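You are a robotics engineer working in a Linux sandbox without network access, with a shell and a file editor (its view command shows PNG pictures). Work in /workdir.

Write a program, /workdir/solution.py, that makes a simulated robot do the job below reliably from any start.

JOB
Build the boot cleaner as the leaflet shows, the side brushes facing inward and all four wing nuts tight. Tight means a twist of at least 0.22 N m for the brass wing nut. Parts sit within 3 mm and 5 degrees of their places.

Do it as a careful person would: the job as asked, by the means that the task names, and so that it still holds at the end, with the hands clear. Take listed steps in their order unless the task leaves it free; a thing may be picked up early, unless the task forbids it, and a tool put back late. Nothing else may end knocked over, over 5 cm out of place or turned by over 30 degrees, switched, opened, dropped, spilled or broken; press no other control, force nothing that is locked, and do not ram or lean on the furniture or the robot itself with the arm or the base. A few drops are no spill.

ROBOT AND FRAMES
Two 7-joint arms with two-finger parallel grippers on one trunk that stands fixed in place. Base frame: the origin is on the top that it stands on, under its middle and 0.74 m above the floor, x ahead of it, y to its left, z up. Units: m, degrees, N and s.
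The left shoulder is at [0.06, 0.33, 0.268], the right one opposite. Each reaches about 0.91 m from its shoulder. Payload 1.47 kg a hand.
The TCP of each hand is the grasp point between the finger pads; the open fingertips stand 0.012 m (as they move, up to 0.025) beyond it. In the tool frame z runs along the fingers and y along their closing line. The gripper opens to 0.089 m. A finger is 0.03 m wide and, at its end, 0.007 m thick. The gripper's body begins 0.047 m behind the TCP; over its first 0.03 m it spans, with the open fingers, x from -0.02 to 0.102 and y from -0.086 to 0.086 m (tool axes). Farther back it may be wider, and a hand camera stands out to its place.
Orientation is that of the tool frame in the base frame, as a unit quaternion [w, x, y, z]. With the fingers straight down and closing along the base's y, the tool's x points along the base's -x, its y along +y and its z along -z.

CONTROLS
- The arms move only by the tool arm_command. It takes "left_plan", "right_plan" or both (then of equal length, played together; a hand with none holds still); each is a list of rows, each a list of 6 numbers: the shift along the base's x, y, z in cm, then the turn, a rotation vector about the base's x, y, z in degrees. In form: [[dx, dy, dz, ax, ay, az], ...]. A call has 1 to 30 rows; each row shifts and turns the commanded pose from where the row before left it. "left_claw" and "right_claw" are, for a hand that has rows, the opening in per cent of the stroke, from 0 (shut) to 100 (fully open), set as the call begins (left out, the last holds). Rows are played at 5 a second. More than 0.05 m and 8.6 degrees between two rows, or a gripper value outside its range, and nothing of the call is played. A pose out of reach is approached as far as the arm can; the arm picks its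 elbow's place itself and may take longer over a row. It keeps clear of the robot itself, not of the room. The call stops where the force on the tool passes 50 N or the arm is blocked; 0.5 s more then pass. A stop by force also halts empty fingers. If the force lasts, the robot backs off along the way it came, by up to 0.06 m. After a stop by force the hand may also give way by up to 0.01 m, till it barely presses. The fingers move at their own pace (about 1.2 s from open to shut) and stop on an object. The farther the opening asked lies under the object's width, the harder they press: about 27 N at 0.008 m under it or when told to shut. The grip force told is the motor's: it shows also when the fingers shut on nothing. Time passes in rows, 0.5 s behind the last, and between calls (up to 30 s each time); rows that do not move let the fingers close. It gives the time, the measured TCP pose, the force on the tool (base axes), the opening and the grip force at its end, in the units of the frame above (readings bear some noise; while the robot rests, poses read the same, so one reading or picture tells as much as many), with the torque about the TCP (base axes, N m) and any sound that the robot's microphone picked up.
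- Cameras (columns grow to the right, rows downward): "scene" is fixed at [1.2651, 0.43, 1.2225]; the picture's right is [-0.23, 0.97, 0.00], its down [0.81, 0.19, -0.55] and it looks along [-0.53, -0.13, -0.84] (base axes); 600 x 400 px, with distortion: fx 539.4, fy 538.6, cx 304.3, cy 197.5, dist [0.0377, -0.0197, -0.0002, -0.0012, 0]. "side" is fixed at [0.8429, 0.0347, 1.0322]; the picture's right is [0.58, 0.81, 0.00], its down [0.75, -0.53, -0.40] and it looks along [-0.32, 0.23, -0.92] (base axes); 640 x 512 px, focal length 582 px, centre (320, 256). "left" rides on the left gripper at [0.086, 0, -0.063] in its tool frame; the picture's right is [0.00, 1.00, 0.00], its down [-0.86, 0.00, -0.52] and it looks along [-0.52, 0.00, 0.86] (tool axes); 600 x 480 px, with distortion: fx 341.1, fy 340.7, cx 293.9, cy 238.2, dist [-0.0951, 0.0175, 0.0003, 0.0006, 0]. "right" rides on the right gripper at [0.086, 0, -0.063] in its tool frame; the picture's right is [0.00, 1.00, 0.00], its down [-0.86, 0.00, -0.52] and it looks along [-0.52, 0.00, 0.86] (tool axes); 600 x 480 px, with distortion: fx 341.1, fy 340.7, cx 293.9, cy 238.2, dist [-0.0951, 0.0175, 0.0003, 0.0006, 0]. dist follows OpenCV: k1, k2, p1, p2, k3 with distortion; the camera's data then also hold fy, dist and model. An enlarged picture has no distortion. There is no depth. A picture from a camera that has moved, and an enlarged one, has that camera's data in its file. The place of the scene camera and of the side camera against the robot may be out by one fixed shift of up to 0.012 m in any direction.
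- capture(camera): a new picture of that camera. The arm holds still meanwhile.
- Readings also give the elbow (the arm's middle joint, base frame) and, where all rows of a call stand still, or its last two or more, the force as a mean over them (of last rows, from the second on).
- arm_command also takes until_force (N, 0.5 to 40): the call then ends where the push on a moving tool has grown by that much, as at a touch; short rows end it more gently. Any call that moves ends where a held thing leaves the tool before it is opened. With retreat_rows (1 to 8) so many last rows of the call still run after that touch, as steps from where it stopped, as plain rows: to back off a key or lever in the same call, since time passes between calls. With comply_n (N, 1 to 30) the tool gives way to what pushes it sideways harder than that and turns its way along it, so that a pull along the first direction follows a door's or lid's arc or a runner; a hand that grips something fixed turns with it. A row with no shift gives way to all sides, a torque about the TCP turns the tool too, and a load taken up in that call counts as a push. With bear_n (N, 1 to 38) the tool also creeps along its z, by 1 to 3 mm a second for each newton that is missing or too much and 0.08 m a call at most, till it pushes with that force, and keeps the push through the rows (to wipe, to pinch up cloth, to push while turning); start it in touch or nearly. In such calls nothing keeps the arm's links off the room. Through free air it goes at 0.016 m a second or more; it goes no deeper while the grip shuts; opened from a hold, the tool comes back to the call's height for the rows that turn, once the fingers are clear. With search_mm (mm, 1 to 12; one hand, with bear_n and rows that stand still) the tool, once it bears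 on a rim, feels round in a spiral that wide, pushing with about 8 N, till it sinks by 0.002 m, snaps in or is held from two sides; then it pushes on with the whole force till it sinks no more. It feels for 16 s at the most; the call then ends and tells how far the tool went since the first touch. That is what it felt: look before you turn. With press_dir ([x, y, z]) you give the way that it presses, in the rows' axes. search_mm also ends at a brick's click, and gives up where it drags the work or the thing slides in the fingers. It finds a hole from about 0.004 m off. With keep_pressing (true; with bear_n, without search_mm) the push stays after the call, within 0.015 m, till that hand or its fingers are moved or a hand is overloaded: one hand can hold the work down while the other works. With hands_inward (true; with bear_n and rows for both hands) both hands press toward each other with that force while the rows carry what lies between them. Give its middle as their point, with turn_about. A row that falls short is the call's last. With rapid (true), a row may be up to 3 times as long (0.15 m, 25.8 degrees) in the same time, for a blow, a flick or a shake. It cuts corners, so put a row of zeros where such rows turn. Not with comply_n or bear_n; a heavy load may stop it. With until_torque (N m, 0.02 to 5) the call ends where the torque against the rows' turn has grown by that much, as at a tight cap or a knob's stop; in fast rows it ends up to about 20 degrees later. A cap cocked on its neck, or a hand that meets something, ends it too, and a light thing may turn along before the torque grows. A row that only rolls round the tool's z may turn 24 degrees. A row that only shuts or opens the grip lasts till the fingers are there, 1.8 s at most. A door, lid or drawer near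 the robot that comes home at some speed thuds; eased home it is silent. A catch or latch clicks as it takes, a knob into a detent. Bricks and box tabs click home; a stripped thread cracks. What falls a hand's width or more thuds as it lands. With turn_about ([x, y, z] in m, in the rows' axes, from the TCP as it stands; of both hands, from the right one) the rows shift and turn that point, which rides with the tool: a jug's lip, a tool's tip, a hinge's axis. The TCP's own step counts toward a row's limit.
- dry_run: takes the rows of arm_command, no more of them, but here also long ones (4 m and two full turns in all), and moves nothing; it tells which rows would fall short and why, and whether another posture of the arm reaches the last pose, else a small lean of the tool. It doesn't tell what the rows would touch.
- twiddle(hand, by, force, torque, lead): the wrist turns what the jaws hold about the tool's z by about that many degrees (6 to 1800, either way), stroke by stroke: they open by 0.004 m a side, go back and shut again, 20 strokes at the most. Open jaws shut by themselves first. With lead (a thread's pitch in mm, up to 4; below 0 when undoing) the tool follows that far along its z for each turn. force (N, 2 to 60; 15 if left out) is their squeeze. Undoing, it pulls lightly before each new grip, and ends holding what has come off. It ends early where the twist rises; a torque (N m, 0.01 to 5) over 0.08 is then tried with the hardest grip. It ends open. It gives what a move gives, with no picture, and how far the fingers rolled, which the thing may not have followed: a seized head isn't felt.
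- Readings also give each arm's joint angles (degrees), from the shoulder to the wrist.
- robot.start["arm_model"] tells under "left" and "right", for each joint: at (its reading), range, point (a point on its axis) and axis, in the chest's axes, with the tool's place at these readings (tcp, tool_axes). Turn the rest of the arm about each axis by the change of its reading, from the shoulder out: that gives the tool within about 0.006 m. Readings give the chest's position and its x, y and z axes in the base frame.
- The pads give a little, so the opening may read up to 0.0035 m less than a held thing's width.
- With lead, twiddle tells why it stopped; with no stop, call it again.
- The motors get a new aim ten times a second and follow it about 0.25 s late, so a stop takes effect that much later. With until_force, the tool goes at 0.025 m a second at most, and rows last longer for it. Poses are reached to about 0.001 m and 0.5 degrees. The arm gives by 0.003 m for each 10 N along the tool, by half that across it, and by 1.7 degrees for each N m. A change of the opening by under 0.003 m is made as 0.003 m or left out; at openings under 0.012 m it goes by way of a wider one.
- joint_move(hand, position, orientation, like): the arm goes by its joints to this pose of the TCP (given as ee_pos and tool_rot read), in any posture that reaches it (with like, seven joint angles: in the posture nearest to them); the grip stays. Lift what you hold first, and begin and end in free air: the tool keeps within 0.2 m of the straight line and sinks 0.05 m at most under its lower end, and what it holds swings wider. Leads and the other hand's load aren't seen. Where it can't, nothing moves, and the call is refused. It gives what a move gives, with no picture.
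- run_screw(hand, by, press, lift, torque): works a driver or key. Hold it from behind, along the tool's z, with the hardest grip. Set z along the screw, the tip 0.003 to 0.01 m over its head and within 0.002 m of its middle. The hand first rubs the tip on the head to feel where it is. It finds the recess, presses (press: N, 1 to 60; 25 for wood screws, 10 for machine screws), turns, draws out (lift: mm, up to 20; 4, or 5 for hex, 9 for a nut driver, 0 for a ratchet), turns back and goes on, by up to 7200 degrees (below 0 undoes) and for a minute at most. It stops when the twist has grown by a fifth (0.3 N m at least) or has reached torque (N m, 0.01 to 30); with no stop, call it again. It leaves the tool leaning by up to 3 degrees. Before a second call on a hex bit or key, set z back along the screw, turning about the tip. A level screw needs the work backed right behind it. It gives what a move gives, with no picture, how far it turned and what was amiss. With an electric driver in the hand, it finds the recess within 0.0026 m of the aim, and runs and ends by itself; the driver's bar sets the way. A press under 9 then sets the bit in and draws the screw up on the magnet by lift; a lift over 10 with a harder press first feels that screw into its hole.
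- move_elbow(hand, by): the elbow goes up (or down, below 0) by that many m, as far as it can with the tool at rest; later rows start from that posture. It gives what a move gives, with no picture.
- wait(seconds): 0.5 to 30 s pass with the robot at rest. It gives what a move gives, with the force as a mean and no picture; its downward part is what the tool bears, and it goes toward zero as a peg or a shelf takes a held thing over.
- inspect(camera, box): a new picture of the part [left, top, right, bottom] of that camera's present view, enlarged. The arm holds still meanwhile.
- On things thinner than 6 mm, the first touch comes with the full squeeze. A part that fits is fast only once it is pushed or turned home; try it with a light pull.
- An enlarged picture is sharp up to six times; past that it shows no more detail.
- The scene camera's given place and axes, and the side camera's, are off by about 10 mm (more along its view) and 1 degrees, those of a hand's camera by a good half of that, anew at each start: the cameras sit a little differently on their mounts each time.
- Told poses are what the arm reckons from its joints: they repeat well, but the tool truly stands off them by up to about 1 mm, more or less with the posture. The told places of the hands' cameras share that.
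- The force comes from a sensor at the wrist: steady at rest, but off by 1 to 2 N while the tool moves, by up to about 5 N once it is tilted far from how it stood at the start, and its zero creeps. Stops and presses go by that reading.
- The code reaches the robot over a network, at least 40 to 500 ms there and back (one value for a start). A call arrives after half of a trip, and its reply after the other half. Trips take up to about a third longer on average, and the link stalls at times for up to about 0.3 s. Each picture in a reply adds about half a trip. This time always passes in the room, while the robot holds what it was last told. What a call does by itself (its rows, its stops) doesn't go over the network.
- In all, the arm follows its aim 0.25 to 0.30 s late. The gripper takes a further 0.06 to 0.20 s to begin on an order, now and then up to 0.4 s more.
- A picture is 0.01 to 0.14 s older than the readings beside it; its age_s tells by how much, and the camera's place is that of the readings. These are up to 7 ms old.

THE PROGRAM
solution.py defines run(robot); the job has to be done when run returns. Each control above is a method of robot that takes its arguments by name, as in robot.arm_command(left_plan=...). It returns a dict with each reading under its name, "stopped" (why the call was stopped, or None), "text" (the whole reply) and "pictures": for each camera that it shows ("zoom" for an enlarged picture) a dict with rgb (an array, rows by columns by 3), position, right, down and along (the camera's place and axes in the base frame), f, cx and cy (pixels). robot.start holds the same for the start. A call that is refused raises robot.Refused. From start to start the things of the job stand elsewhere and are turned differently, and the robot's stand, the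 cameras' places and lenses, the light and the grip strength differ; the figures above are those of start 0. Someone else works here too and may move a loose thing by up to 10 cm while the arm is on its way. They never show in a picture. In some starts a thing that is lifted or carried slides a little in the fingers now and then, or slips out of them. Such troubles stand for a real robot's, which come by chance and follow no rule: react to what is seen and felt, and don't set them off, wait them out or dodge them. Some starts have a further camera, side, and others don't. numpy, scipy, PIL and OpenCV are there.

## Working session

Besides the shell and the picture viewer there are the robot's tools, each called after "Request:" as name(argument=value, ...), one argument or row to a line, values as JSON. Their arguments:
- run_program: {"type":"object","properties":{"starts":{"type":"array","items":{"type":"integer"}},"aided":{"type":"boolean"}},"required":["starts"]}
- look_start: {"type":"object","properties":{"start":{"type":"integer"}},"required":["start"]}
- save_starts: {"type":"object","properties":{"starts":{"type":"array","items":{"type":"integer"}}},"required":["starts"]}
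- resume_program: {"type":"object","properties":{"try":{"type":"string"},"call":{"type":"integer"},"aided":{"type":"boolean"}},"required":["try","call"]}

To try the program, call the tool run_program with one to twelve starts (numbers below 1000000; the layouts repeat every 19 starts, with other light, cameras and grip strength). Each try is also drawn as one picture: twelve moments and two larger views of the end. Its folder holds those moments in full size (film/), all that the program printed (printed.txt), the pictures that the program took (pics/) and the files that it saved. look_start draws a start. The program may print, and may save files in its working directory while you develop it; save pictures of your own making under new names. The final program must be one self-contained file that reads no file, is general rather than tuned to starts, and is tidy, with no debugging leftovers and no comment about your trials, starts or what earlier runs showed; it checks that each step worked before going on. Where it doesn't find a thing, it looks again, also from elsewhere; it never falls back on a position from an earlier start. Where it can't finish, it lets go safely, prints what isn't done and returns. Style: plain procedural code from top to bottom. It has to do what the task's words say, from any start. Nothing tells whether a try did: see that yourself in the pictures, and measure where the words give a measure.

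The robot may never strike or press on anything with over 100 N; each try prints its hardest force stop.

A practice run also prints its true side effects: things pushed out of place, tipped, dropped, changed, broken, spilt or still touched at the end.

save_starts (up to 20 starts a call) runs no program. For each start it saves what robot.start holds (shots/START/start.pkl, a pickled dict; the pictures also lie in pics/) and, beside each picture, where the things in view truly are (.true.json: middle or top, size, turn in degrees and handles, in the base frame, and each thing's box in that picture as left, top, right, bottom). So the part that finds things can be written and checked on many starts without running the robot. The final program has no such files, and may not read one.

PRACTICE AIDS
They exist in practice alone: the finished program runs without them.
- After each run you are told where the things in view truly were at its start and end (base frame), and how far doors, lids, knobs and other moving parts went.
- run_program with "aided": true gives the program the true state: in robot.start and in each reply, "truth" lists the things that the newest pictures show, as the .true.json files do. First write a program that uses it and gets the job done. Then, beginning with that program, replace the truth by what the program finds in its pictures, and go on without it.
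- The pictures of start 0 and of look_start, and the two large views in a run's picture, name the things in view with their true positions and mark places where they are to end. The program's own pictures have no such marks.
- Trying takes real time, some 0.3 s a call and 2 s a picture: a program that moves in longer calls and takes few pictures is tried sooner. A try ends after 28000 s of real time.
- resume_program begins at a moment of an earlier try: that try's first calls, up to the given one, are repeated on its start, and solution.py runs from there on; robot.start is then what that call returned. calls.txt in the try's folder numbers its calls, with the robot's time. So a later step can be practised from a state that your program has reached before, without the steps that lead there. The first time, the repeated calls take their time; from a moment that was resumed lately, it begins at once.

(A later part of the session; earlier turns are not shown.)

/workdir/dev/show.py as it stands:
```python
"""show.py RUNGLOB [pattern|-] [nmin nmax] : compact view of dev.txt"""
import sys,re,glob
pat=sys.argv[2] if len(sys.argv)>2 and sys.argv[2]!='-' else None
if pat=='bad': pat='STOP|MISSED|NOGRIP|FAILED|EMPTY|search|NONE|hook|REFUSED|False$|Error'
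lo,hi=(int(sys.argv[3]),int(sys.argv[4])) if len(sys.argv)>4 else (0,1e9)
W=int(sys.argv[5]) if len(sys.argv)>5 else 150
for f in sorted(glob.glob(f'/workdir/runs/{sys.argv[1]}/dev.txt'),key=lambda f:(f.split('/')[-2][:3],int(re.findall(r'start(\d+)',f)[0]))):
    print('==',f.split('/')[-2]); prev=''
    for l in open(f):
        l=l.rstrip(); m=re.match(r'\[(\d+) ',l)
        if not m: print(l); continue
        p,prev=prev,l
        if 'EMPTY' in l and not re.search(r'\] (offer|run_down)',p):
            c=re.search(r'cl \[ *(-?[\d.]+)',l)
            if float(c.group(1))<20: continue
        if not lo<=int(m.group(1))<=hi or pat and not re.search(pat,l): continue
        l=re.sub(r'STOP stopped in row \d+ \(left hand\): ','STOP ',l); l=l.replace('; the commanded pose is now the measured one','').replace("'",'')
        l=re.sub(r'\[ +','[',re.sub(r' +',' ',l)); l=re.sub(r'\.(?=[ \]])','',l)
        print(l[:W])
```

```bash
cd /workdir && cat src/g_plan.py
```

```text
# ---------------------------------------------------------------- where the arm can go

def arm_at(angles):
    """Points and directions of the joint axes, and the tool's pose, at these joint angles."""
    arm, pose, points, axes = S["arm"], S["chest"], [], []
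    for point, axis, turn in zip(arm["point"], arm["axis"], angles - arm["at"]):
        points.append(apply(pose, point))
        axes.append(pose[:3, :3] @ axis)
        rotation = spin(axis * turn)
        pose = pose @ frame(point - rotation @ point, rotation)
    return np.array(points), np.array(axes), pose @ frame(arm["tcp"], arm["tool_axes"].T)


def wrist_angle(pose):
    return wrap(swing_and_yaw(pose)[1] - azimuth(pose))


def posture(pose):
    """The joint angles that reach a pose with the elbow up and well bent, or None."""
    angles, moving = np.array([-azimuth(pose), 10, 0, 95, 0, 75, wrist_angle(pose)]), [0, 1, 3, 4, 5, 6]
    for _ in range(16):
        points, axes, now = arm_at(angles)
        error = np.r_[pose[:3, 3] - now[:3, 3], 0.3 * np.radians(spin_of(pose @ inverse(now)))]
        if np.linalg.norm(error) < 0.001:
            return angles if 42 < angles[3] < 170 else None
        slopes = np.c_[np.cross(axes, now[:3, 3] - points), 0.3 * axes][moving]
        step = np.degrees(np.linalg.solve(slopes @ slopes.T + 1e-4 * np.eye(6), slopes @ error))
        angles[moving] += step * min(1, 25 / np.abs(step).max())
    return None


def within_reach(pose):
    """The pose, drawn toward the shoulder if the arm would have to stretch out straight for it."""
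    poses = (frame(-back * toward(azimuth(pose))) @ pose for back in np.arange(0, 0.12, 0.01))
    return next((other for other in poses if reach_of(other) < 0.55 or posture(other) is not None), pose)


def stretch(pose):
    """How far the upper arm leans out for a pose; 180 where a joint's limit is near or the wrist isn't clear."""
    angles = posture(pose)
    if angles is None or abs(angles[4]) > 140 or not 18 < angles[5] < 165:
        return 180
    points = arm_at(angles)[0]
    links = np.vstack([np.linspace(points[3], points[4], 9), points[6], apply(pose, -0.245 * UP)])
    clear = clearance((links[:, None] + 0.05 * BALL).reshape(-1, 3), S["wide heights"]) > 0
    return angles[1] if clear and max(abs(angles[6]), abs(wrist_angle(pose))) < 160 else 180


def reachable(pose, most=62):
    """Whether the arm gets there with its upper part steep enough to pass over the leaflet's stand."""
    return stretch(pose) < most


def cells(points):
    """Columns and rows in the height maps, which lie along the plate's axes with a cell to the millimetre."""
    return apply(inverse(S["plate"]), points)[..., :2] * 1000 + 700


def read_map(chart, points):
    columns, rows = np.clip(cells(points).round().astype(int), 0, 1399).T
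    return chart[rows, columns]


def clearance(points, heights):
    return (points[:, 2] - read_map(heights, points)).min()


def chart_of(pieces):
    heights = np.zeros((1400, 1400), np.float32)
    for corners in sorted(pieces, key=lambda corners: corners[:, 2].max()):
        fill(heights, cells(corners), float(corners[:, 2].max()))
    return heights


def map_heights(but=None):
    """Charts how high things stand, and how much free board there is round each place."""
    posts = [RING * radius + [x, y, 0.2] for x, y, radius in ((0, 0, 0.045), (*S["shoulder"][:2], 0.075))]
    S["fixtures"] = chart_of(posts + [apply(S["plate"], piece["corners"]) for piece in FURNITURE])
    pieces = [apply(pose, piece["corners"]) for kind, pose in known(but) for piece in KINDS[kind]["solids"]]
    heights = np.maximum(S["fixtures"], chart_of(pieces))
    S["props"] = morphed(heights, cv2.MORPH_ERODE, 7)
    leaflet = np.s_[830:1100, 450:970]
    heights[leaflet] = np.maximum(heights[leaflet], np.minimum(np.arange(270)[:, None] * 0.002, 0.29))
    S["heights"], S["wide heights"] = morphed(heights, cv2.MORPH_DILATE, 3), morphed(heights, cv2.MORPH_DILATE, 17)
    S["room"] = cv2.distanceTransform((np.abs(heights - BOARD_Z) < 0.002).astype(np.uint8), cv2.DIST_L2, 3) / 1000


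@functools.lru_cache(None)
def hand_cloud(millimetres):
    """Points that fill the hand at an opening."""
    return np.vstack([box[:3] + list(itertools.product(*[np.linspace(-half, half, int(half / 0.004) + 2) for half in box[3:]]))
                      for box in hand_boxes(millimetres / 1000)])


def hand_at(pose, width):
    return apply(pose, hand_cloud(round(1000 * width)))


def hand_gap(pose, width):
    return clearance(hand_at(pose, width), S["heights"])


def reach_of(pose):
    return np.hypot(*(pose[:2, 3] - S["shoulder"][:2]))


def bulk(held, width):
    """Points of the hand and of what it holds."""
    pieces = [apply(held["pose"], piece["edges"][::2, :3]) for piece in KINDS[held["kind"]]["solids"]] if held else []
    return np.vstack([hand_cloud(round(1000 * width)), *pieces])


def aloft(pose, held=None):
    """The pose lifted till the hand and what it holds pass over the studs; drawn in a little if far out."""
    inward = toward(azimuth(pose)) * np.clip(reach_of(pose) - 0.68, 0, 0.03)
    return frame(UP * (0.158 - apply(pose, bulk(held, 0.05))[:, 2].min()) - inward) @ pose


def workable(pose, held=None):
    return reachable(pose, 69) and reachable(aloft(pose, held), 66)


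# ---------------------------------------------------------------- choosing grips and places

def tilt_of(pose):
    return 180 - lean_of(pose)


def open_seats(kind):
    taken = [part["seat"] for part in S["fitted"] if part["kind"] == kind]
    return [seat for seat in STEPS[kind] if seat not in taken]


def seat_pose(seat):
    return S["plate"] @ flat(np.array(seat[:3]) / 1000, seat[3])


def seat_for(held):
    """The seat and the tool pose that put a held part in its place, or None if this grip won't do."""
    kind = held["kind"]
    if not held["proper"]:
        return None
    for seat in sorted(open_seats(kind), key=lambda seat: (abs(seat[0]), np.linalg.norm((seat_pose(seat) - held["tool"])[:3, 3]))):
        plans = []
        for turn in HANDLING[kind]["turns"]:
            goal = seat_pose(seat) @ flat((0, 0, 0), turn) @ inverse(held["pose"])
            if kind == "wing nut":
                if tilt_of(goal) > 10 or np.linalg.norm(held["pose"][:3, 3] - UP * 0.033) > 0.009:
                    return None
                goal = frame((0, 0, 0), fingers_down(azimuth(goal) + 90))
                goal[:3, 3] = seat_pose(seat)[:3, 3] - apply(goal, held["pose"][:3, 3])
                return {"cost": 0, "seat": seat, "tool": goal, "drop": 0}
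            if tilt_of(goal) > 62:
                return None
            drop = max(0, 0.001 - hand_gap(goal, held["width"] + 0.007))
            cost = 8 * (drop / HANDLING[kind]["drop"]) ** 2 + abs(wrist_angle(goal)) / 100
            plans.append({"cost": cost, "seat": seat, "tool": raised(goal, drop), "drop": drop})
        for plan in sorted(plans, key=lambda plan: plan["cost"]):
            if plan["drop"] <= HANDLING[kind]["drop"] and workable(plan["tool"], held):
                return plan
    return None


def spare_at(hand):
    """How far the fingers open to let go: only a little where one of them lies under the part."""
    return 0.014 if abs(hand[2, 1]) < 0.45 else 0.006


def rightings(held):
    """The turns in which a held part, let go on the board, comes to stand or at least nearer to it; the best first."""
    kind, lay, turns = held["kind"], lean_of(held["tool"] @ held["pose"]), []
    if kind in SMALL and not held["proper"]:
        return []
    for lean, side in itertools.product(HANDLING[kind]["leans"], (1, -1)):
        turn = spin(side * lean * (held["pose"][1, :3] if kind in SMALL else X))
        hand = laid(kind, turn, np.zeros(3), 0) @ inverse(held["pose"])
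        if ((lean == 0 or lean < lay - 20) and tilt_of(hand) < (50 if lean < 12 else 70)
                and hand_at(hand, held["width"] + spare_at(hand))[:, 2].min() > -0.002 * (kind not in SMALL)):
            turns.append(turn)
    return turns


def free_place(held, turn, drop):
    """A tool pose that sets a held part, so turned, on a free and handy part of the board."""
    kind = held["kind"]
    spots = apply(S["plate"], [[u, v, 0] for u in np.arange(-0.36, 0.37, 0.02) for v in np.arange(-0.16, 0.09, 0.02)])
    reach = np.hypot(*(spots - S["shoulder"])[:, :2].T)
    merits = (np.minimum(read_map(S["room"], spots), 0.055) - 0.3 * np.maximum(np.abs(reach - 0.53) - 0.1, 0)
              - 0.02 * np.linalg.norm(spots - tool()[:3, 3], axis=1))
    outline = np.vstack([piece["edges"][::3, :3] for piece in KINDS[kind]["solids"]])
    lying_nut = kind == "wing nut" and lean_of(turn) > 45
    for margin, spot in itertools.product((0.024, 0.014), spots[np.argsort(-merits)[:80]]):
        parts = [laid(kind, spin(UP * yaw) @ turn, spot, BOARD_Z) for yaw in range(0, 360, 15)]
        facing = [heading(part[:3, 2]) if lying_nut else swing_and_yaw(part @ inverse(held["pose"]))[1] for part in parts]
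        for number in np.argsort(np.abs(wrap(np.array(facing) - azimuth(parts[0])))):
            if read_map(S["room"], apply(parts[number], outline)).min() > margin:
                goal = parts[number] @ inverse(held["pose"])
                lift = max(0, -hand_gap(goal, held["width"] + spare_at(goal)))
                if lift <= drop and workable(raised(goal, lift), held):
                    return raised(goal, lift)
    return None


def grip_choices(kind, pose):
    """Ways of holding the hand to a part, the plainest first: cost, yaw, pitch, roll, shift."""
    if kind == "sleeve" and lean_of(pose) < 45:
        yaws = [(heading(S["plate"][:3, 0]) + turn, 0) for turn in range(0, 360, 15)]
    else:
        along = heading(pose[:3, 1]) + 90 if kind == "wing nut" else heading(pose[:3, 2 * (kind == "sleeve")])
        yaws = [(along + turn, 90 - abs(turn % 180 - 90)) for turn in range(0, 360, 15)]
    rolls = (0,) if kind in SMALL else (0, 8, -8, 14, -14, 17, -17, 23, -23)
    choices = itertools.product(yaws, (0, 15, -15, 30, -30, 38, -38, 45, -45), rolls, HANDLING[kind]["shifts"])
    return sorted((abs(pitch) / 4 + abs(roll) + max(abs(shift) / 3, abs(shift) * 3 - 120) + min(askew, 105 - askew) / 3
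                   + (wrap(yaw - azimuth(pose)) / 80) ** 2, yaw, pitch, roll, shift / 1000)
                  for (yaw, askew), pitch, roll, shift in choices
                  if askew <= HANDLING[kind]["askew"] * (abs(roll) < 10))


def grip_on(kind, pose, yaw, pitch, roll, shift):
    """The grip with the hand so turned and as deep as there is room for; None if it would not hold."""
    handling, middle = HANDLING[kind], middle_of(kind, pose)
    turn = spin(toward(yaw) * roll) @ fingers_down(yaw, pitch)
    flip = 180 * (kind in REVERSIBLE and pose[:3, 2] @ turn[:, 2] > 0)
    pose = pose @ frame(KINDS[kind]["middle"], spin(Y * flip)) @ frame(-KINDS[kind]["middle"])
    points = apply(pose, np.vstack([piece["edges"][:, :3] for piece in KINDS[kind]["solids"]]))
    if kind == "top rail":
        points = points[np.abs((points - middle) @ toward(yaw) - shift) < 0.017]
    across, closing = points @ turn[:, 1], np.abs(turn[:, 1] @ pose[:3, :3])
    width = np.ptp(across) if len(points) else 1
    if width > 0.072:
        return None
    proper = closing[2] < 0.1 if kind == "sleeve" else closing[1] > (0.97 if kind == "wing nut" else 0.995)
    usual = proper and lean_of(pose) < 45
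    spot = apply(pose, np.array(handling["point"]) / 1000) if usual or proper and kind in SMALL else middle
    tips = apply(frame((0, 0, 0), turn), [[x, y, 0] for x in (-0.015, 0.015) for y in (-width / 2, width / 2)])
    depth = (handling["depth"] / 1000 if usual else 0.014) + tips[:, 2].min()
    hand = frame(spot + toward(yaw) * shift + turn[:, 2] * (depth / -turn[2, 2] - tip_length(width)), turn)
    hand[:3, 3] += turn[:, 1] * ((across.min() + across.max()) / 2 - hand[:3, 3] @ turn[:, 1])
    options, shutting = [], [] if proper or kind != "top rail" else np.linspace(0.02, width, 4)
    gaps = [clearance(hand_at(hand, narrower), S["fixtures"]) for narrower in shutting]
    for extra, spare in ((0, 0.014), (3, 0.008), (30, 0.004)):
        lift = max(0, 0.002 - min([hand_gap(hand, width + spare) + tip_length(width + spare) - tip_length(width), *gaps]))
        options.append((extra + 1500 * lift, lift, spare))
    cost, lift, spare = min(options)
    hand = raised(hand, lift)
    local = apply(inverse(hand), points)
    padded = local[(np.abs(local[:, 0]) < 0.0125) & (local[:, 2] < tip_length(width) - 0.002), 1]
    if len(padded) < 4 or np.ptp(padded) < 0.6 * width:
        return None
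    bare = max(0, max(padded.min() - local[:, 1].min(), local[:, 1].max() - padded.max()) - 0.001 - abs(roll) / 4000)
    hand = hand @ frame(Y * (padded.min() + padded.max()) / 2 * (bare == 0))
    cost += 4000 * bare + 1000 * max(0, min(closing[1:]) - 0.12) if kind == "top rail" else 12000 * bare
    return {"kind": kind, "cost": cost, "tool": hand, "pose": inverse(hand) @ pose, "width": np.ptp(padded),
            "opening": width + spare, "proper": proper and bare < 0.001}


def squared(held):
    """The pose of a part in the hand once the pads have turned it flat against them and centred it."""
    pose, kind = held["pose"], held["kind"]
    middle, turn = middle_of(kind, pose), np.zeros(3)
    if kind == "sleeve":
        turn = np.cross(Y, pose[:3, 2]) * pose[1, 2] * held["proper"]
    elif held["proper"] or kind != "wing nut":
        number = 1 if held["proper"] else 1 + np.argmax(
            np.abs(pose[1, 1:3]) - 30 * np.abs(np.ptp(KINDS[kind]["corners"], axis=0)[1:] - held["width"]))
        turn = np.cross(pose[:3, number], Y) * np.sign(pose[1, number])
        turn *= np.arcsin(min(np.linalg.norm(turn), 1)) / (np.linalg.norm(turn) + 1e-9)
    return frame(middle * [1, 0, 1], spin(np.degrees(turn))) @ frame(-middle) @ pose


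def choose_grip(kind, pose):
    """The best grip: one that leads straight to the seat, else one that rights the part, else one that fetches it."""
    map_heights()
    best, least, lying = None, 500, lean_of(pose) > 45
    floor = 60 * (lying and kind != "sleeve")
    for cost, *choice in grip_choices(kind, pose):
        if cost + floor >= least:
            break
        held = grip_on(kind, pose, *choice)
        if not held:
            continue
        cost += held["cost"] + 40 * sum(np.linalg.norm((other - held["tool"]) * [1, 1, 1, 25]) < 0.25 for other in S["misses"])
        if cost + (floor if held["proper"] else 60) >= least or not workable(held["tool"]):
            continue
        plan, turns = seat_for(held), rightings(dict(held, pose=squared(held))) if lying else []
        cost += 5 * max(0, stretch(held["tool"]) - 58)
        cost += plan["cost"] if plan else 60 + lean_of(turns[0]) / 3 if turns else 200
        if cost < least:
            best, least = held, cost
    return best


def view_of(point, aside=0):
    """A pose from which the camera looks down on a point, or on it from one side."""
    for turn, back, tilt in itertools.product((aside, -aside), (0.06, 0.03, 0.09, 0, 0.12, -0.03, 0.16), (20, 10, 30, 0, 40)):
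        yaw = azimuth(frame(point)) + turn
        pose = frame([*(point - (back - 0.07 * bool(aside)) * toward(yaw))[:2], 0.19], fingers_down(yaw, tilt - 20 * bool(aside)))
        if reachable(pose):
            return pose
    return None
```

```bash
cd /workdir && cat src/h_handle.py
```

```text
# ---------------------------------------------------------------- looking round

# Places to look from when a part is missing: u, v and height, then the hand's yaw and tilt against the plate.
LOOKOUTS = ([(u, -0.06, 0.28, -90, 20) for u in (-0.27, 0, 0.26)] + [(u, 0.02, 0.24, -45, 20) for u in (0.28, 0.05, -0.2)]
            + [(u, -0.1, 0.22, -90, 25) for u in (-0.36, -0.18, 0, 0.18)] + [(u, 0, 0.22, 45, 0) for u in (0.25, 0, -0.25)])


def capture(camera="left"):
    return prepared(call("capture", camera=camera)["pictures"][camera])


def look():
    return add_evidence(capture())


def over_plate(u, v, z, yaw, tilt=0):
    return frame([*apply(S["plate"], [u, v, 0])[:2], z], fingers_down(heading(S["plate"][:3, 0]) + yaw, tilt))


def capture_from(pose):
    glide(within_reach(pose))
    raise_elbow()
    return capture()


def find_plate():
    """Finds the base plate with the hand's camera, starting where the room's camera shows it."""
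    S["plate"] = spot_plate(capture("scene"))
    views = [over_plate(0, -0.03, 0.36, 90)] if S["plate"] is not None else []
    views += [frame([*(S["shoulder"] + 0.45 * toward(yaw))[:2], 0.38], fingers_down(yaw, 25)) for yaw in (0, -30, 30, -60)]
    for view in views:
        picture = capture_from(view)
        S["plate"] = spot_plate(picture)
        if S["plate"] is not None:
            return picture
    return None


def calibrate():
    """Measures the plate and the camera's mount from several sides, and notes the parts that lie round."""
    for height in (0.2, 0.23):
        first = find_plate()
        if first is None:
            return False
        close = [capture_from(over_plate(0, 0, height, yaw)) for yaw in (90, 0, -90)]
        wide = [capture_from(over_plate(u, -0.04, 0.3, -90, 20)) for u in (0.26, 0, -0.27)]
        S["plate"], share = fit_edges([first, *close, *wide], "plate", S["plate"], S["plate"], [30, 30, 1, 0, 0, 3],
                                      [25, 14, 8, 4, 3, 2, 2, 1.5, 1, 1, 0.7], mount_give=[10, 10, 10, 1.5, 1.5, 1.5])
        if share > 0.25:
            S["wood"] = wood_tone(wide[1])
            for picture in wide:
                take_stock(add_evidence(picture))
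            return True
        S["mount"] = np.zeros(6)
        glide(at_height(tool(), 0.36))
    return False


def search(kind, near):
    """Looks round a place, then over the whole bench, for a missing part; returns it if it lies loose."""
    S["searches"] += 1
    before = [middle_of(kind, part["pose"]) for part in loose(kind)]
    views = [over_plate(u, v, z, yaw + (0, 30, -30)[S["searches"] % 3], tilt) for u, v, z, yaw, tilt in LOOKOUTS]
    views = [view_of(near), view_of(near, 70)] + sorted(views, key=lambda view: np.linalg.norm(view[:2, 3] - near[:2]))
    for view in views:
        if view is not None and reachable(view) and travel(view, width=STROKE):
            take_stock(look(), kind)
            if not missing(kind):
                return next((part for part in loose(kind) if not count_near(before, middle_of(kind, part["pose"]))), None)
    S["doubts"] = []
    return None


# ---------------------------------------------------------------- carrying

def travel(goal, held=None, width=None):
    """Takes the hand to a pose: up, across over whatever stands between, and down."""
    points = bulk(held, max(opening(), width or 0))
    start, over = aloft(tool(), held), aloft(goal, held)
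    heights = np.maximum(S["wide heights"], 0.05)
    way = between(start, over, np.linspace(0, 1, 40), S["reply"]["left_joint angles"][6])
    level = max(pose[2, 3] - clearance(apply(pose, points), heights) for pose in way) + (0.03 if held else 0.02)
    risen = tool()[2, 3] > level - 0.005 or glide(within_reach(at_height(start, level)), gently=bool(held))
    across = risen and glide(within_reach(at_height(over, max(level, goal[2, 3]))), width, gently=bool(held))
    raise_elbow()
    return across and lower(goal, held)


def lower(goal, held=None, force=6):
    """Goes down to a pose, briskly through free air and by feel near things; tells whether nothing was met."""
    margin = (0.025 if held else 0.012) - clearance(apply(goal, bulk(held, opening())), S["wide heights"])
    free = raised(goal, max(margin, 0))
    if tool()[2, 3] > free[2, 3] + 0.003 or margin <= 0:
        if not glide(free):
            return False
        come_to_rest()
    return margin <= 0 or glide(goal, until_force=force)


def settle(goal):
    """Trims the tool's place sideways till the readings agree with a pose."""
    for _ in range(3):
        error = (goal - tool())[:2, 3]
        if np.linalg.norm(error) < 0.0004:
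            return
        glide(frame([*(-0.25 * error), 0]) @ goal)


def sink(goal, force, slow=3, rock=0.0):
    """Goes straight down toward a pose, the last rows slow, till the tool is held up; returns how far above it stays."""
    for _ in range(6):
        height = (tool() - goal)[2, 3]
        lifts = np.cumsum([0] + ([max(0.002, height / 29)] * 29 if rock else [0.002] * slow + [0.04] * 9))
        way = [frame(goal[:3, 3] + UP * lift, spin(rock * toward(90 * n) * (lift > 0)) @ goal[:3, :3])
               for n, lift in enumerate(lifts[lifts < max(height - 0.0005, 1e-6)][::-1])]
        rows = rows_through([tool() if rock else raised(goal, height)] + way)
        if not call("arm_command", left_plan=rows, until_force=force)["stopped"] or (tool() - goal)[2, 3] > height - 0.001:
            break
    return tool()[2, 3] - goal[2, 3]


def squeezing():
    return S["reply"]["left_gripper_force"] > 8 and opening() > 0.003


def still_held(held):
    """Looks at the part in the hand and corrects where it sits; tells whether it is still there."""
    if squeezing() and held["proper"]:
        held["pose"] = in_hand(add_evidence(capture(), 0.11), held)
    return squeezing()


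def above_grip(held):
    """The pose over a grip from which the part is looked at once more."""
    lowest = hand_at(held["tool"], held["opening"])[:, 2].min()
    top = apply(held["tool"] @ held["pose"], KINDS[held["kind"]]["corners"])[:, 2].max()
    return raised(held["tool"], max(0.066, top + 0.02) - lowest)


def approach(part):
    """Finds a part afresh from above, then from close by; returns it, and its grip with the hand over it."""
    kind, middle = part["kind"], middle_of(part["kind"], part["pose"])
    view = view_of(middle)
    if view is None:
        doubt(part)
    if view is None or not travel(view, width=STROKE):
        return None, None
    views = [look()]
    take_stock(views[0], kind)
    part = min(loose(kind), key=lambda other: np.linalg.norm(middle_of(kind, other["pose"]) - middle), default=None)
    if not part or np.linalg.norm((middle_of(kind, part["pose"]) - middle)[:2]) > 0.04:
        return None, None
    while True:
        held = choose_grip(kind, part["pose"])
        stand = above_grip(held) if held else view_of(middle, 70)
        if stand is None or not held and len(views) > 1:
            doubt(part)
            return None, None
        near = len(views) > 1 and np.linalg.norm((stand - tool()) * [1, 1, 1, 15]) < 0.3
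        if not (glide(stand, held["opening"], until_force=15) if near else travel(stand, width=held and held["opening"])):
            return part, None
        if near or len(views) > 2:
            return part, held
        views.append(look())
        pose = located(views, part)
        if pose is None:
            doubt(part)
            return None, None
        part["pose"] = pose


def take(part, held):
    """Goes down, closes the fingers on a part and lifts it; tells whether it came along."""
    lower(held["tool"])
    if tool()[2, 3] < held["tool"][2, 3] + 0.003:
        grip(held["width"] - 0.009)
        if not held["proper"]:
            grip(opening() - 0.009 if squeezing() else 0.004)
        if squeezing():
            held["proper"] &= abs(opening() - held["width"]) < 0.004
            held.update(tool=tool(), pose=inverse(tool()) @ held["tool"] @ held["pose"], width=opening())
            held["pose"] = squared(held)
            if glide(above_grip(held), until_force=20) and squeezing():
                forget(part)
                return True
            if squeezing():
                sink(held["tool"], 4)
        else:
            doubt(part)
        grip(held["opening"])
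    S["misses"].append(held["tool"])
    glide(above_grip(held))
    return False


def put_down(held):
    """Sets a held part on a free part of the board, upright or nearer to it if the grip allows; returns the part."""
    kind = held["kind"]
    turns = [(turn, 0.004) for turn in rightings(held)] + [((held["tool"] @ held["pose"])[:3, :3], 0.012)]
    places = (free_place(held, turn, drop) for turn, drop in turns)
    place = next((place for place in places if place is not None), held["tool"])
    for _ in range(2):
        if squeezing() and travel(raised(place, 0.035), held):
            break
    if not squeezing():
        return None
    come_to_rest()
    sink(at_height(tool(), place[2, 3] - np.clip(hand_gap(place, opening()) - 0.0007, -0.0007, 0.008)), 3, slow=10)
    part = {"kind": kind, "pose": tool() @ held["pose"]}
    glide(raised(tool(), 0.0007 + 0.007 * abs(tool()[2, 1])))
    grip(held["width"] + spare_at(tool()))
    if abs(tool()[2, 1]) > 0.45:
        glide(tool() @ frame(-0.04 * UP))
    glide(raised(tool(), 0.05), gently=True)
    S["loose"].append(part)
    map_heights()
    return part


# ---------------------------------------------------------------- putting parts in their seats

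def offer(held):
    """Lowers a held part onto its pins or studs; returns the plan that got it there, or None."""
    kind, lead = held["kind"], HANDLING[held["kind"]]["lead"]
    shifts = [0 * X, 0 * X] + [0.0016 * toward(yaw) for yaw in (0, 180, 90, 270)]
    for _ in range(9):
        plan, before = shifts and squeezing() and seat_for(held), held["pose"]
        if not plan:
            break
        ready = frame(shifts[0]) @ raised(plan["tool"], lead - plan["drop"] + 0.005)
        if not travel(raised(ready, 0.025), held) or not still_held(held) or held["pose"] is not before:
            continue
        if lower(ready, held):
            settle(ready)
        goal = frame(shifts.pop(0)) @ raised(plan["tool"], -0.003)
        left = sink(goal, 4) - 0.003 + plan["drop"]
        if squeezing() and left < lead - (0.0015 if kind == "wing nut" else 0.005):
            if kind not in SMALL and left - plan["drop"] > 0.001:
                sink(goal, 15, rock=1.0)
            return plan
        glide(raised(tool(), 0.01))
    return None


def press_home(kind, seat):
    """Feels with the shut fingertips whether both ends of a part on two studs are down, and pushes them if not."""
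    pose, top = seat_pose(seat), KINDS[kind]["solids"][0]["corners"][:, 2].max() + tip_length(0)
    turn = fingers_down(heading(S["plate"][:3, 0]) - 90)
    ends = [frame(apply(pose, [x, 0, top]), turn) for x in (0.026, -0.026)]
    clear = HANDLING[kind]["lead"] + 0.006
    if not travel(raised(ends[0], clear + 0.02), width=0):
        return
    heights = [clear, clear]
    for force in (6, 6, 10, 10, 15, 15, 20, 20, 25, 25):
        if max(heights) < 0.002:
            break
        glide(raised(ends[0], max(heights) + 0.008))
        come_to_rest()
        heights = [heights[1], sink(raised(ends[0], -0.002 - force / 3300), force) - 0.002 - force / 3300]
        glide(raised(ends[0], max(heights) + 0.008))
        ends.reverse()
    glide(aloft(tool()))


def fit(held):
    """Puts a held part in its seat or, failing that, down on the board; returns the part if it lies loose again."""
    kind, plan = held["kind"], offer(held)
    if not plan:
        return put_down(held) if squeezing() else None
    if kind == "wing nut":
        run_down(held, plan)
    grip(held["width"] + (0.014 if kind == "wing nut" else 0.007))
    glide(aloft(tool()))
    if kind in ("side brush", "top rail"):
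        press_home(kind, plan["seat"])
    glide(tool(), 0.06)
    check_seat(look(), kind, plan["seat"], felt=True)
    return None


def fill_seats(kind):
    """Fills every open seat of a kind, looking for parts that have gone astray; tells whether it did."""
    part, tried, place, searches = None, [], S["plate"][:3, 3], 0
    for _ in range(12 + 5 * len(STEPS[kind])):
        if missing(kind) and not part:
            part = search(kind, place)
            searches += missing(kind)
        if not open_seats(kind) or searches > 3 and not loose(kind):
            break
        part = part or min(loose(kind), default=None, key=lambda other: (
            count_near(tried, middle_of(kind, other["pose"])), np.linalg.norm((other["pose"] - S["plate"])[:3, 3])))
        if not part:
            continue
        place = middle_of(kind, part["pose"])
        part, held = approach(part)
        if held and take(part, held):
            part = fit(held)
            place = tool()[:3, 3]
        else:
            tried.append(place)
            part = None
    return not open_seats(kind)


def carry_out(kind):
    """One step of the leaflet, with a look at its parts in their seats before the next; tells whether it is done."""
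    if not fill_seats(kind):
        return False
    travel(over_plate(0, -0.03, 0.26, -90, 20), width=STROKE)
    picture = look()
    for part in [part for part in S["fitted"] if part["kind"] == kind and in_sight(picture, part)]:
        vacate(part)
        check_seat(picture, kind, part["seat"], felt=True)
    return fill_seats(kind)
```

```bash
cd /workdir && cat src/i_nuts.py; cat dev/hooks.py
```

```text
# ---------------------------------------------------------------- screwing the nuts on

def stroke(axis, z, angle, width, **options):
    """Sets the fingers, then rolls the hand about a stud while it moves over the stud and to a height."""
    count = int(abs(angle) / 23.5) + 1
    shift = 100 * (np.array([*axis[:2], z]) - tool()[:3, 3]) / count
    rows = [[0.0] * 6] * 3 + [[*shift.tolist(), 0.0, 0.0, angle / count]] * count
    return call("arm_command", left_plan=rows, left_claw=claw(width), **options)["stopped"]


def run_down(held, plan):
    """Spins a nut that rests on its stud down onto the rail, half a turn at a time."""
    stud, width = seat_pose(plan["seat"])[:3, 3], held["width"]
    about, first = (stud - tool()[:3, 3]) * [1, 1, 0], swing_and_yaw(tool())[1]
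    stopped = call("arm_command", left_plan=[[0.0, 0.0, 0.0, 0.0, 0.0, -7.5]] * 24, bear_n=4, until_torque=0.2,
                   turn_about=about.tolist())["stopped"]
    z, lowest, stops = tool()[2, 3], plan["tool"][2, 3] - 0.002, 0
    for _ in range(36):
        back = 90 + wrap(first - swing_and_yaw(tool())[1] - 90)
        stroke(stud, z, back, width - 0.009 if stopped else width + 0.014)
        z = max(z - 0.000625 * (not stopped), lowest)
        stopped = stroke(stud, z, -180, width - 0.009, until_torque=0.15)
        stops += bool(stopped)
        if stopped and z < lowest + 0.007 or stops > 3 or not squeezing():
            return


def twist():
    return S["reply"]["left_moment"][2]


def tighten(nut):
    """Takes a nut across its boss, where the wings can't slip, and turns it tight; tells whether it is."""
    stud = nut["pose"][:3, 3]
    yaw = azimuth(nut["pose"]) + (heading(nut["pose"][:3, 1]) - azimuth(nut["pose"]) + 50) % 180 - 50
    goal = frame(stud + UP * (0.004 + tip_length(0.017)), fingers_down(yaw))
    travel(raised(goal, 0.025), width=0.03)
    settle(raised(goal, 0.025))
    if sink(goal, 5) > 0.003:
        glide(raised(tool(), 0.04))
        return False
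    idle = twist()
    grip(0.007)
    if not squeezing():
        vacate(nut)
    call("arm_command", left_plan=[[0.0, 0.0, 0.0, 0.0, 0.0, -3.0]] * 30, until_torque=0.25)
    for _ in range(12):
        if twist() - idle > 0.4 or not squeezing():
            break
        call("arm_command", left_plan=[[0.0, 0.0, 0.0, 0.0, 0.0, -3.0]] * 2)
    tight = squeezing() and twist() - idle > 0.3
    nut["pose"] = flat(stud, swing_and_yaw(tool())[1] + 90)
    grip(0.03)
    glide(raised(tool(), 0.04))
    return tight


def tighten_all():
    """Tightens the nuts, with a fresh look at them after any that fails; returns how many stay slack."""
    slack = list(STEPS["wing nut"])
    for _ in range(6):
        for nut in [part for part in S["fitted"] if part["kind"] == "wing nut" and part["seat"] in slack]:
            if tighten(nut):
                slack.remove(nut["seat"])
        if not slack or not carry_out("wing nut"):
            break
    return len(slack)


# ---------------------------------------------------------------- the job

def build():
    """Works through the leaflet; returns what is left undone."""
    if not calibrate():
        return "everything: the base plate was not found"
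    for kind in STEPS:
        if not carry_out(kind):
            return f"{len(open_seats(kind))} x {kind} and the steps after it"
    slack = tighten_all()
    return f"{slack} x tightening a wing nut" if slack else None


def run(robot):
    start = robot.start
    arm = {name: np.array(value, float) for name, value in start["arm_model"]["left"].items()}
    chest = frame(start["chest position"], np.array(start["chest axes"]).T)
    S.update(robot=robot, reply=start, arm=arm, chest=chest, shoulder=apply(chest, arm["point"][0]),
             mount=np.zeros(6), fitted=[], loose=[], doubts=[], misses=[], searches=-1)
    park_right_arm()
    glide(at_height(tool(), 0.38))
    undone = build()
    glide(at_height(tool(), 0.3))
    print(f"Not done: {undone}." if undone else "The boot cleaner is built and its wing nuts are tight.")


# ======== DEV HOOKS
import pickle as _pk, sys as _sys, copy as _cp, traceback as _tb, time as _tm
_L = {"pics": [], "ev": [], "n": 0, "truth": []}
_f = open("dev.txt", "w")
np.set_printoptions(precision=1, suppress=True, linewidth=200)
def _log(*a):
    print(f"[{_L['n']} {S['reply']['time_s']:.0f}]", *a, file=_f); _f.flush()
def _uv(p): return apply(inverse(S["plate"]), p) * 1e3 if S.get("plate") is not None else p * 1e3
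def _stack(): 
    f = _sys._getframe(2); o = []
    while f:
        if f.f_code.co_name not in ("w", "run", "build", "carry_out", "_run", "call", "<listcomp>") and "S" in f.f_globals: o.append(f.f_code.co_name)
        f = f.f_back
    return o
_call = call
def call(control, **a):
    _L["n"] += 1
    try: r = _call(control, **a)
    except Exception as e:
        _log("REFUSED", control, str(e)[:200], _stack()); raise
    if r.get("stopped"):
        t = r["stopped"]; t = "touch" if "as much as was asked" in t else "torque" if "torque grew" in t else "STOP " + t[:110]
        _log("   ", t, _stack()[:3], _uv(tool()[:3, 3]), "F", S["reply"]["left_ft_force"], "M", S["reply"]["left_moment"][2])
    if _stack()[:1] == ["tighten"]: _log("    turn", f"yaw {swing_and_yaw(tool())[1]:.1f} M {S['reply']['left_moment'][2]} o {opening()} G {S['reply']['left_gripper_force']}", r["text"][:300].replace("\n"," ") if r.get("stopped") else "")
    if control == "capture":
        _L["truth"] = r.get("truth") or []
        _L["pics"].append(dict(n=_L["n"], cam=a["camera"], stack=_stack(), tool=tool(), opening=opening(), truth=_L["truth"], q=S["reply"]["left_joint angles"],
            S=_cp.deepcopy({k: S.get(k) for k in ("mount", "plate", "wood", "loose", "fitted")}), held=_cp.deepcopy(_L.get("held"))))
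    return r
def _tp(t):
    n=t['name']; c=np.array(t['centre']); y=t['yaw']
    return {'spacer sleeve':'sleeve','brass wing nut':'wing nut'}.get(n,n),c,y,t['tilt']
def _err(kind, pose):
    T = [x for x in map(_tp, _L["truth"]) if x[0] == kind]
    if not T: return ""
    m = middle_of(kind, pose); _, c, y, t = min(T, key=lambda x: np.linalg.norm(x[1] - m))
    return f"err {(m-c)*1e3} yaw {(heading(pose[:3,1])-y+90)%180-90:.1f} lean {lean_of(pose):.0f}/{t}"
def _hook(name, show):
    fn = globals()[name]
    def w(*a, **k):
        if name in ("fit", "still_held"): _L["held"] = a[0]
        t0 = _tm.process_time()
        r = fn(*a, **k)
        if name == "fit": _L["held"] = None
        try:
            t = show(r, *a)
            if t is not None: _log(name, t, f"cpu{_tm.process_time()-t0:.0f}" if _tm.process_time()-t0 > 4 else "")
        except Exception as e: _log("hook", name, repr(e))
        return r
    globals()[name] = w
def _h(h): return h and f"pitch {np.degrees(np.arcsin(h['tool'][2,0])):.0f} roll {np.degrees(np.arcsin(h['tool'][2,1])):.0f} yaw {wrap(swing_and_yaw(h['tool'])[1]-azimuth(h['tool'])):.0f} w {h['width']*1e3:.1f} proper {h['proper']} at {h['pose'][:3,3]*1e3}"
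def _p(p): return p and f"{p['kind']} {_uv(middle_of(p['kind'], p['pose'])).round()} lean {lean_of(p['pose']):.0f}"
def _stock(): return " ".join(f"{p['kind'][:2]}{_uv(p['pose'][:3,3])[:2].round().astype(int)}".replace(' ',',').replace(',,',',') for p in S["loose"])
_hook("calibrate", lambda r: f"{r} {S['mount']} " + _stock())
_hook("search", lambda r, k, n: f"{k} near {_uv(n).round()} -> {_p(r)} missing {missing(k)}")
_hook("located", lambda r, pics, part: f"{part['kind']} " + (f"{_uv(middle_of(part['kind'], r))} {_err(part['kind'], r)}" if r is not None else "NONE") + f" sc {S['dbg'][1]*100} cl {np.ravel(S['dbg'][2])*100}")
_hook("approach", lambda r, part: None if r[1] else f"NOGRIP {_p(part)} -> {_p(r[0])}")
_hook("take", lambda r, part, h: f"{'ok' if r else 'MISSED'} {_p(part)} -> {_h(h)} F {S['reply']['left_gripper_force']}")
_hook("still_held", lambda r, h: f"{r} {h['pose'][:3,3]*1e3} {_err(h['kind'], tool() @ h['pose'])} o {opening()} sc {S['dbg'][1]*100}")
_hook("sink", lambda r, g, f: f"{f} left {r*1e3:.1f} at {_uv(tool()[:3,3])}")
_hook("offer", lambda r, h: r and f"{r['seat']} drop {r['drop']*1e3:.0f}" or "FAILED")
_hook("put_down", lambda r, h: f"{_p(r)} tilt {tilt_of(tool()):.0f}")
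_hook("check_seat", lambda r, pic, k, s: None if _stack()[:1] == ["take_stock"] and s in open_seats(k) and S['dbg2'][0][0] < 0.05 else f"{'EMPTY' if s in open_seats(k) else 'full'} {k} {s} {_err(k, seat_pose(s))} cl {S['dbg2'][0]*100} d {S['dbg2'][1]:.2f}")
_hook("carry_out", lambda r, k: f"{k} {r}")
_hook("run_down", lambda r, h, p: f"z {(tool()[2,3]-p['tool'][2,3])*1e3:.1f} M {twist()}")
_hook("tighten", lambda r, n: f"{r}")
_hook("stroke", lambda r, ax, z, an, *a: f"{(tool()[:3,3]-[*ax[:2],z])*1e3} z {z*1e3:.1f} o {opening()} M {twist()} F {S['reply']['left_ft_force']}" if an < 0 else None)
_run = run
_hook("lower", lambda r, g, *a: f"{r} short {(tool()-g)[:3,3]*1e3} q {S['reply']['left_joint angles']}" if _stack()[:1] == ["take"] and (abs((tool()-g)[2,3]) > 0.0015 or S['reply']['left_joint angles'][1] > 58) else None)
def run(robot):
    try: _run(robot)
    except Exception: print(_tb.format_exc()[-700:]); print(_tb.format_exc(), file=_f)
    _pk.dump(_L["pics"], open("log.pkl", "wb")); _f.close()
    print("calls", _L["n"], "time", S["reply"]["time_s"], "cpu", round(_tm.process_time()))
```

```bash
cd /workdir && python dev/show.py '027_*' bad | grep -v "offer FAILED" | cut -c1-170
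```

```text
== 027_start134
[390 606] STOP the held thing left the tool [grip, take, fill_seats] [386.4 38 24.3] F [0.6, 0.4, 0.6] M 0.0
[697 1106] take MISSED wing nut [-200 -120 1] lean 96 -> pitch 0 roll 0 yaw 0 w 37.1 proper False at [-10.6 0.7 15.9] F 0.2
[703 1111] search wing nut near [-200 -120 1] -> wing nut [-195 -122 1] lean 90 missing False
[904 1410] approach NOGRIP wing nut [-200 -121 5] lean 91 -> None
[944 1481] STOP the held thing left the tool [glide, take, fill_seats] [-297.1 -124.5 58.4] F [0.8, 0.7, 0.9] M 0.02
[946 1483] take MISSED wing nut [-297 -124 2] lean 93 -> pitch 1 roll -0 yaw 5 w 26.4 proper False at [-14.9 -0.2 22.7] F 0.2
[1180 1956] STOP the force on the tool passed its limit at 50 N (the readings are from after the [sink, put_down, fit] [-337.5 -114.7 21.4] F [1.2, -0
[1181 1958] STOP the force on the tool passed its limit at 50 N (the readings are from after the [sink, put_down, fit] [-337 -114.7 21.6] F [0.6, 0.4,
[1182 1959] STOP the force on the tool passed its limit at 50 N (the readings are from after the [glide, put_down, fit] [-337.1 -114.2 21.5] F [0.3, 0
[1183 1960] STOP the force on the tool passed its limit at 50 N (the readings are from after the [grip, put_down, fit] [-337.1 -114.2 21.1] F [0.4, 0.
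== 027_start135
[64 89] located sole brush NONE sc [56.7 53.6] cl [81.3 45.6 -44.6 -7.3]
[64 89] approach NOGRIP sole brush [190 15 13] lean 0 -> None
[69 94] search sole brush near [190 15 13] -> sole brush [171 -8 13] lean 0 missing False
[254 360] STOP the held thing left the tool [glide, travel, offer] [-109.3 46.3 181.3] F [0.6, -0.4, 0.1] M -0.01
[258 363] search sleeve near [-109 46 181] -> sleeve [-123 -16 11] lean 90 missing False
[530 761] STOP the held thing left the tool [glide, travel, put_down] [359.2 48.6 96.7] F [0.5, -0.8, 0.4] M 0.11
[535 768] search top rail near [359 49 97] -> top rail [379 18 -3] lean 0 missing False
[768 1188] STOP the held thing left the tool [sink, put_down, fit] [-228.6 -111.1 36 ] F [0.7, 0.1, -0.3] M 0.03
[787 1217] STOP the held thing left the tool [glide, take, fill_seats] [-244.2 -93.4 61.7] F [0.7, 0.5, 0.9] M 0.04
[789 1219] take MISSED wing nut [-235 -103 -0] lean 123 -> pitch -0 roll -0 yaw 29 w 40.4 proper True at [21.8 0 12.2] F 0.0
[809 1253] STOP the held thing left the tool [glide, lower, travel] [-253 -99.8 53.2] F [0.6, 0.3, -0.4] M 0.09
[815 1261] search wing nut near [-253 -100 53] -> wing nut [-234 -100 3] lean 0 missing False
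== 027_start136
[120 167] located sole brush NONE sc [127.4 151.7] cl [68.1 60.5 78.3 18 ]
[120 167] approach NOGRIP sole brush [-270 71 13] lean 0 -> None
[129 179] search sole brush near [-270 71 13] -> sole brush [-268 70 13] lean 0 missing False
[470 688] STOP the held thing left the tool [grip, take, fill_seats] [386 37.6 21.9] F [0.1, 0.3, 0.6] M -0.01
== 027_start138
[135 179] STOP the held thing left the tool [glide, travel, offer] [-251.8 15.6 162.4] F [0.2, -0.2, 0.0] M 0.01
[140 183] search sole brush near [-252 15 163] -> sole brush [-252 15 13] lean 0 missing False
[415 593] STOP the held thing left the tool [glide, take, fill_seats] [386.7 38.3 69.9] F [0.3, -0.9, 0.5] M 0.08
[417 595] take MISSED top rail [392 15 4] lean 0 -> pitch 38 roll -0 yaw -39 w 23.9 proper False at [3.6 0 32.4] F 0.1
[683 1062] STOP the held thing left the tool [grip, take, fill_seats] [-163.7 -150.3 21.8] F [0.0, -1.2, 1.1] M 0.03
[700 1084] approach NOGRIP wing nut [-200 -120 3] lean 89 -> None
[718 1116] STOP the held thing left the tool [grip, take, fill_seats] [-226.3 -91.7 21.9] F [0.0, -1.1, -0.4] M 0.03
== 027_start140
[180 232] search sleeve near [-0 0 0] -> sleeve [113 -125 17] lean 0 missing False cpu16
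[348 474] located side brush NONE sc [81.1 66.8] cl [75.2 75.2 -64.9 0.7]
[348 474] approach NOGRIP side brush [-324 16 12] lean 0 -> None
[357 486] search side brush near [-324 16 12] -> side brush [-298 -60 12] lean 0 missing False cpu5
== 027_start141
[183 235] search sleeve near [107 -47 166] -> sleeve [131 122 59] lean 89 missing False
[189 242] approach NOGRIP sleeve [131 122 59] lean 89 -> None
[200 255] search sleeve near [131 122 59] -> sleeve [169 -135 17] lean 0 missing False
[447 616] STOP the held thing left the tool [grip, take, fill_seats] [385.6 37.8 22.8] F [-0.6, -0.2, -0.7] M 0.05
[689 1053] take MISSED wing nut [225 -193 0] lean 90 -> pitch 30 roll 0 yaw 12 w 39.8 proper True at [-19.7 0 14.4] F 0.0
[693 1057] search wing nut near [225 -193 0] -> wing nut [228 -207 -10] lean 123 missing False
== 027_start142
[416 583] STOP the held thing left the tool [grip, take, fill_seats] [385.6 40.1 21.2] F [-0.4, -0.1, 0.1] M 0.01
[709 1082] take MISSED wing nut [191 -149 0] lean 90 -> pitch -30 roll 0 yaw 110 w 39.6 proper True at [-11.5 -0 32.3] F 0.0
[714 1090] search wing nut near [192 -150 0] -> wing nut [195 -154 0] lean 90 missing False
== 027_start143
[330 522] located side brush NONE sc [72.6 69.3] cl [59.6 74.4 -62.2 -0.5]
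[330 522] approach NOGRIP side brush [324 16 13] lean 0 -> None
[335 529] search side brush near [324 16 13] -> side brush [266 0 13] lean 0 missing False
[340 534] approach NOGRIP side brush [266 0 13] lean 0 -> None
[606 1024] STOP the held thing left the tool [glide, take, fill_seats] [-153.5 -163.4 50.3] F [0.2, 0.0, -1.2] M 0.0
[608 1026] take MISSED wing nut [-151 -157 1] lean 90 -> pitch 0 roll 0 yaw -42 w 40.3 proper True at [-17 0 17] F 0.0
[717 1267] take MISSED wing nut [303 -137 1] lean 90 -> pitch 38 roll 0 yaw 23 w 39.6 proper True at [9.6 0 34.8] F 0.1
[721 1271] search wing nut near [303 -138 1] -> wing nut [306 -135 1] lean 90 missing False
[736 1295] take MISSED wing nut [306 -135 1] lean 90 -> pitch 30 roll 0 yaw 11 w 37.1 proper True at [15.4 0 33.7] F 0.1
[792 1411] search wing nut near [306 -135 1] -> None missing True cpu50
[859 1577] search wing nut near [117 -50 165] -> wing nut [310 -132 1] lean 90 missing False cpu9
[874 1603] take MISSED wing nut [309 -132 1] lean 90 -> pitch 30 roll 0 yaw -2 w 37.1 proper True at [15.4 0 33.7] F 0.0
[878 1607] search wing nut near [310 -132 1] -> wing nut [314 -130 1] lean 90 missing False
[893 1635] take MISSED wing nut [314 -130 1] lean 90 -> pitch 30 roll 0 yaw -13 w 37.1 proper True at [15.4 0 33.7] F 0.1
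[950 1752] search wing nut near [314 -130 1] -> None missing True cpu51
[955 1763] search wing nut near [314 -130 1] -> wing nut [319 -129 1] lean 90 missing False
== 027_start145
[146 232] search sleeve near [0 0 0] -> sleeve [-26 -123 16] lean 0 missing False
[770 1358] take MISSED wing nut [198 -176 -1] lean 90 -> pitch -30 roll 0 yaw 120 w 39.6 proper True at [-11.2 0 33 ] F 0.0
[775 1366] search wing nut near [198 -176 -1] -> wing nut [200 -178 -1] lean 90 missing False
== 027_start146
== 027_start148
[64 92] located sole brush NONE sc [54.6 49.9] cl [78.3 56.9 -74.3 -4.3]
[64 92] approach NOGRIP sole brush [-190 17 13] lean 0 -> None
[74 107] search sole brush near [-190 17 13] -> sole brush [-164 -21 13] lean 0 missing False cpu6
[321 454] STOP the held thing left the tool [glide, travel, offer] [-324.6 14.8 138.9] F [-0.2, -0.5, 0.5] M 0.0
[326 458] search side brush near [-324 15 139] -> side brush [-324 16 12] lean 0 missing False
[651 973] take MISSED wing nut [-62 -198 -6] lean 79 -> pitch -15 roll 0 yaw -30 w 39.8 proper False at [2.3 -3 21.8] F 0.0
== 027_start150
```

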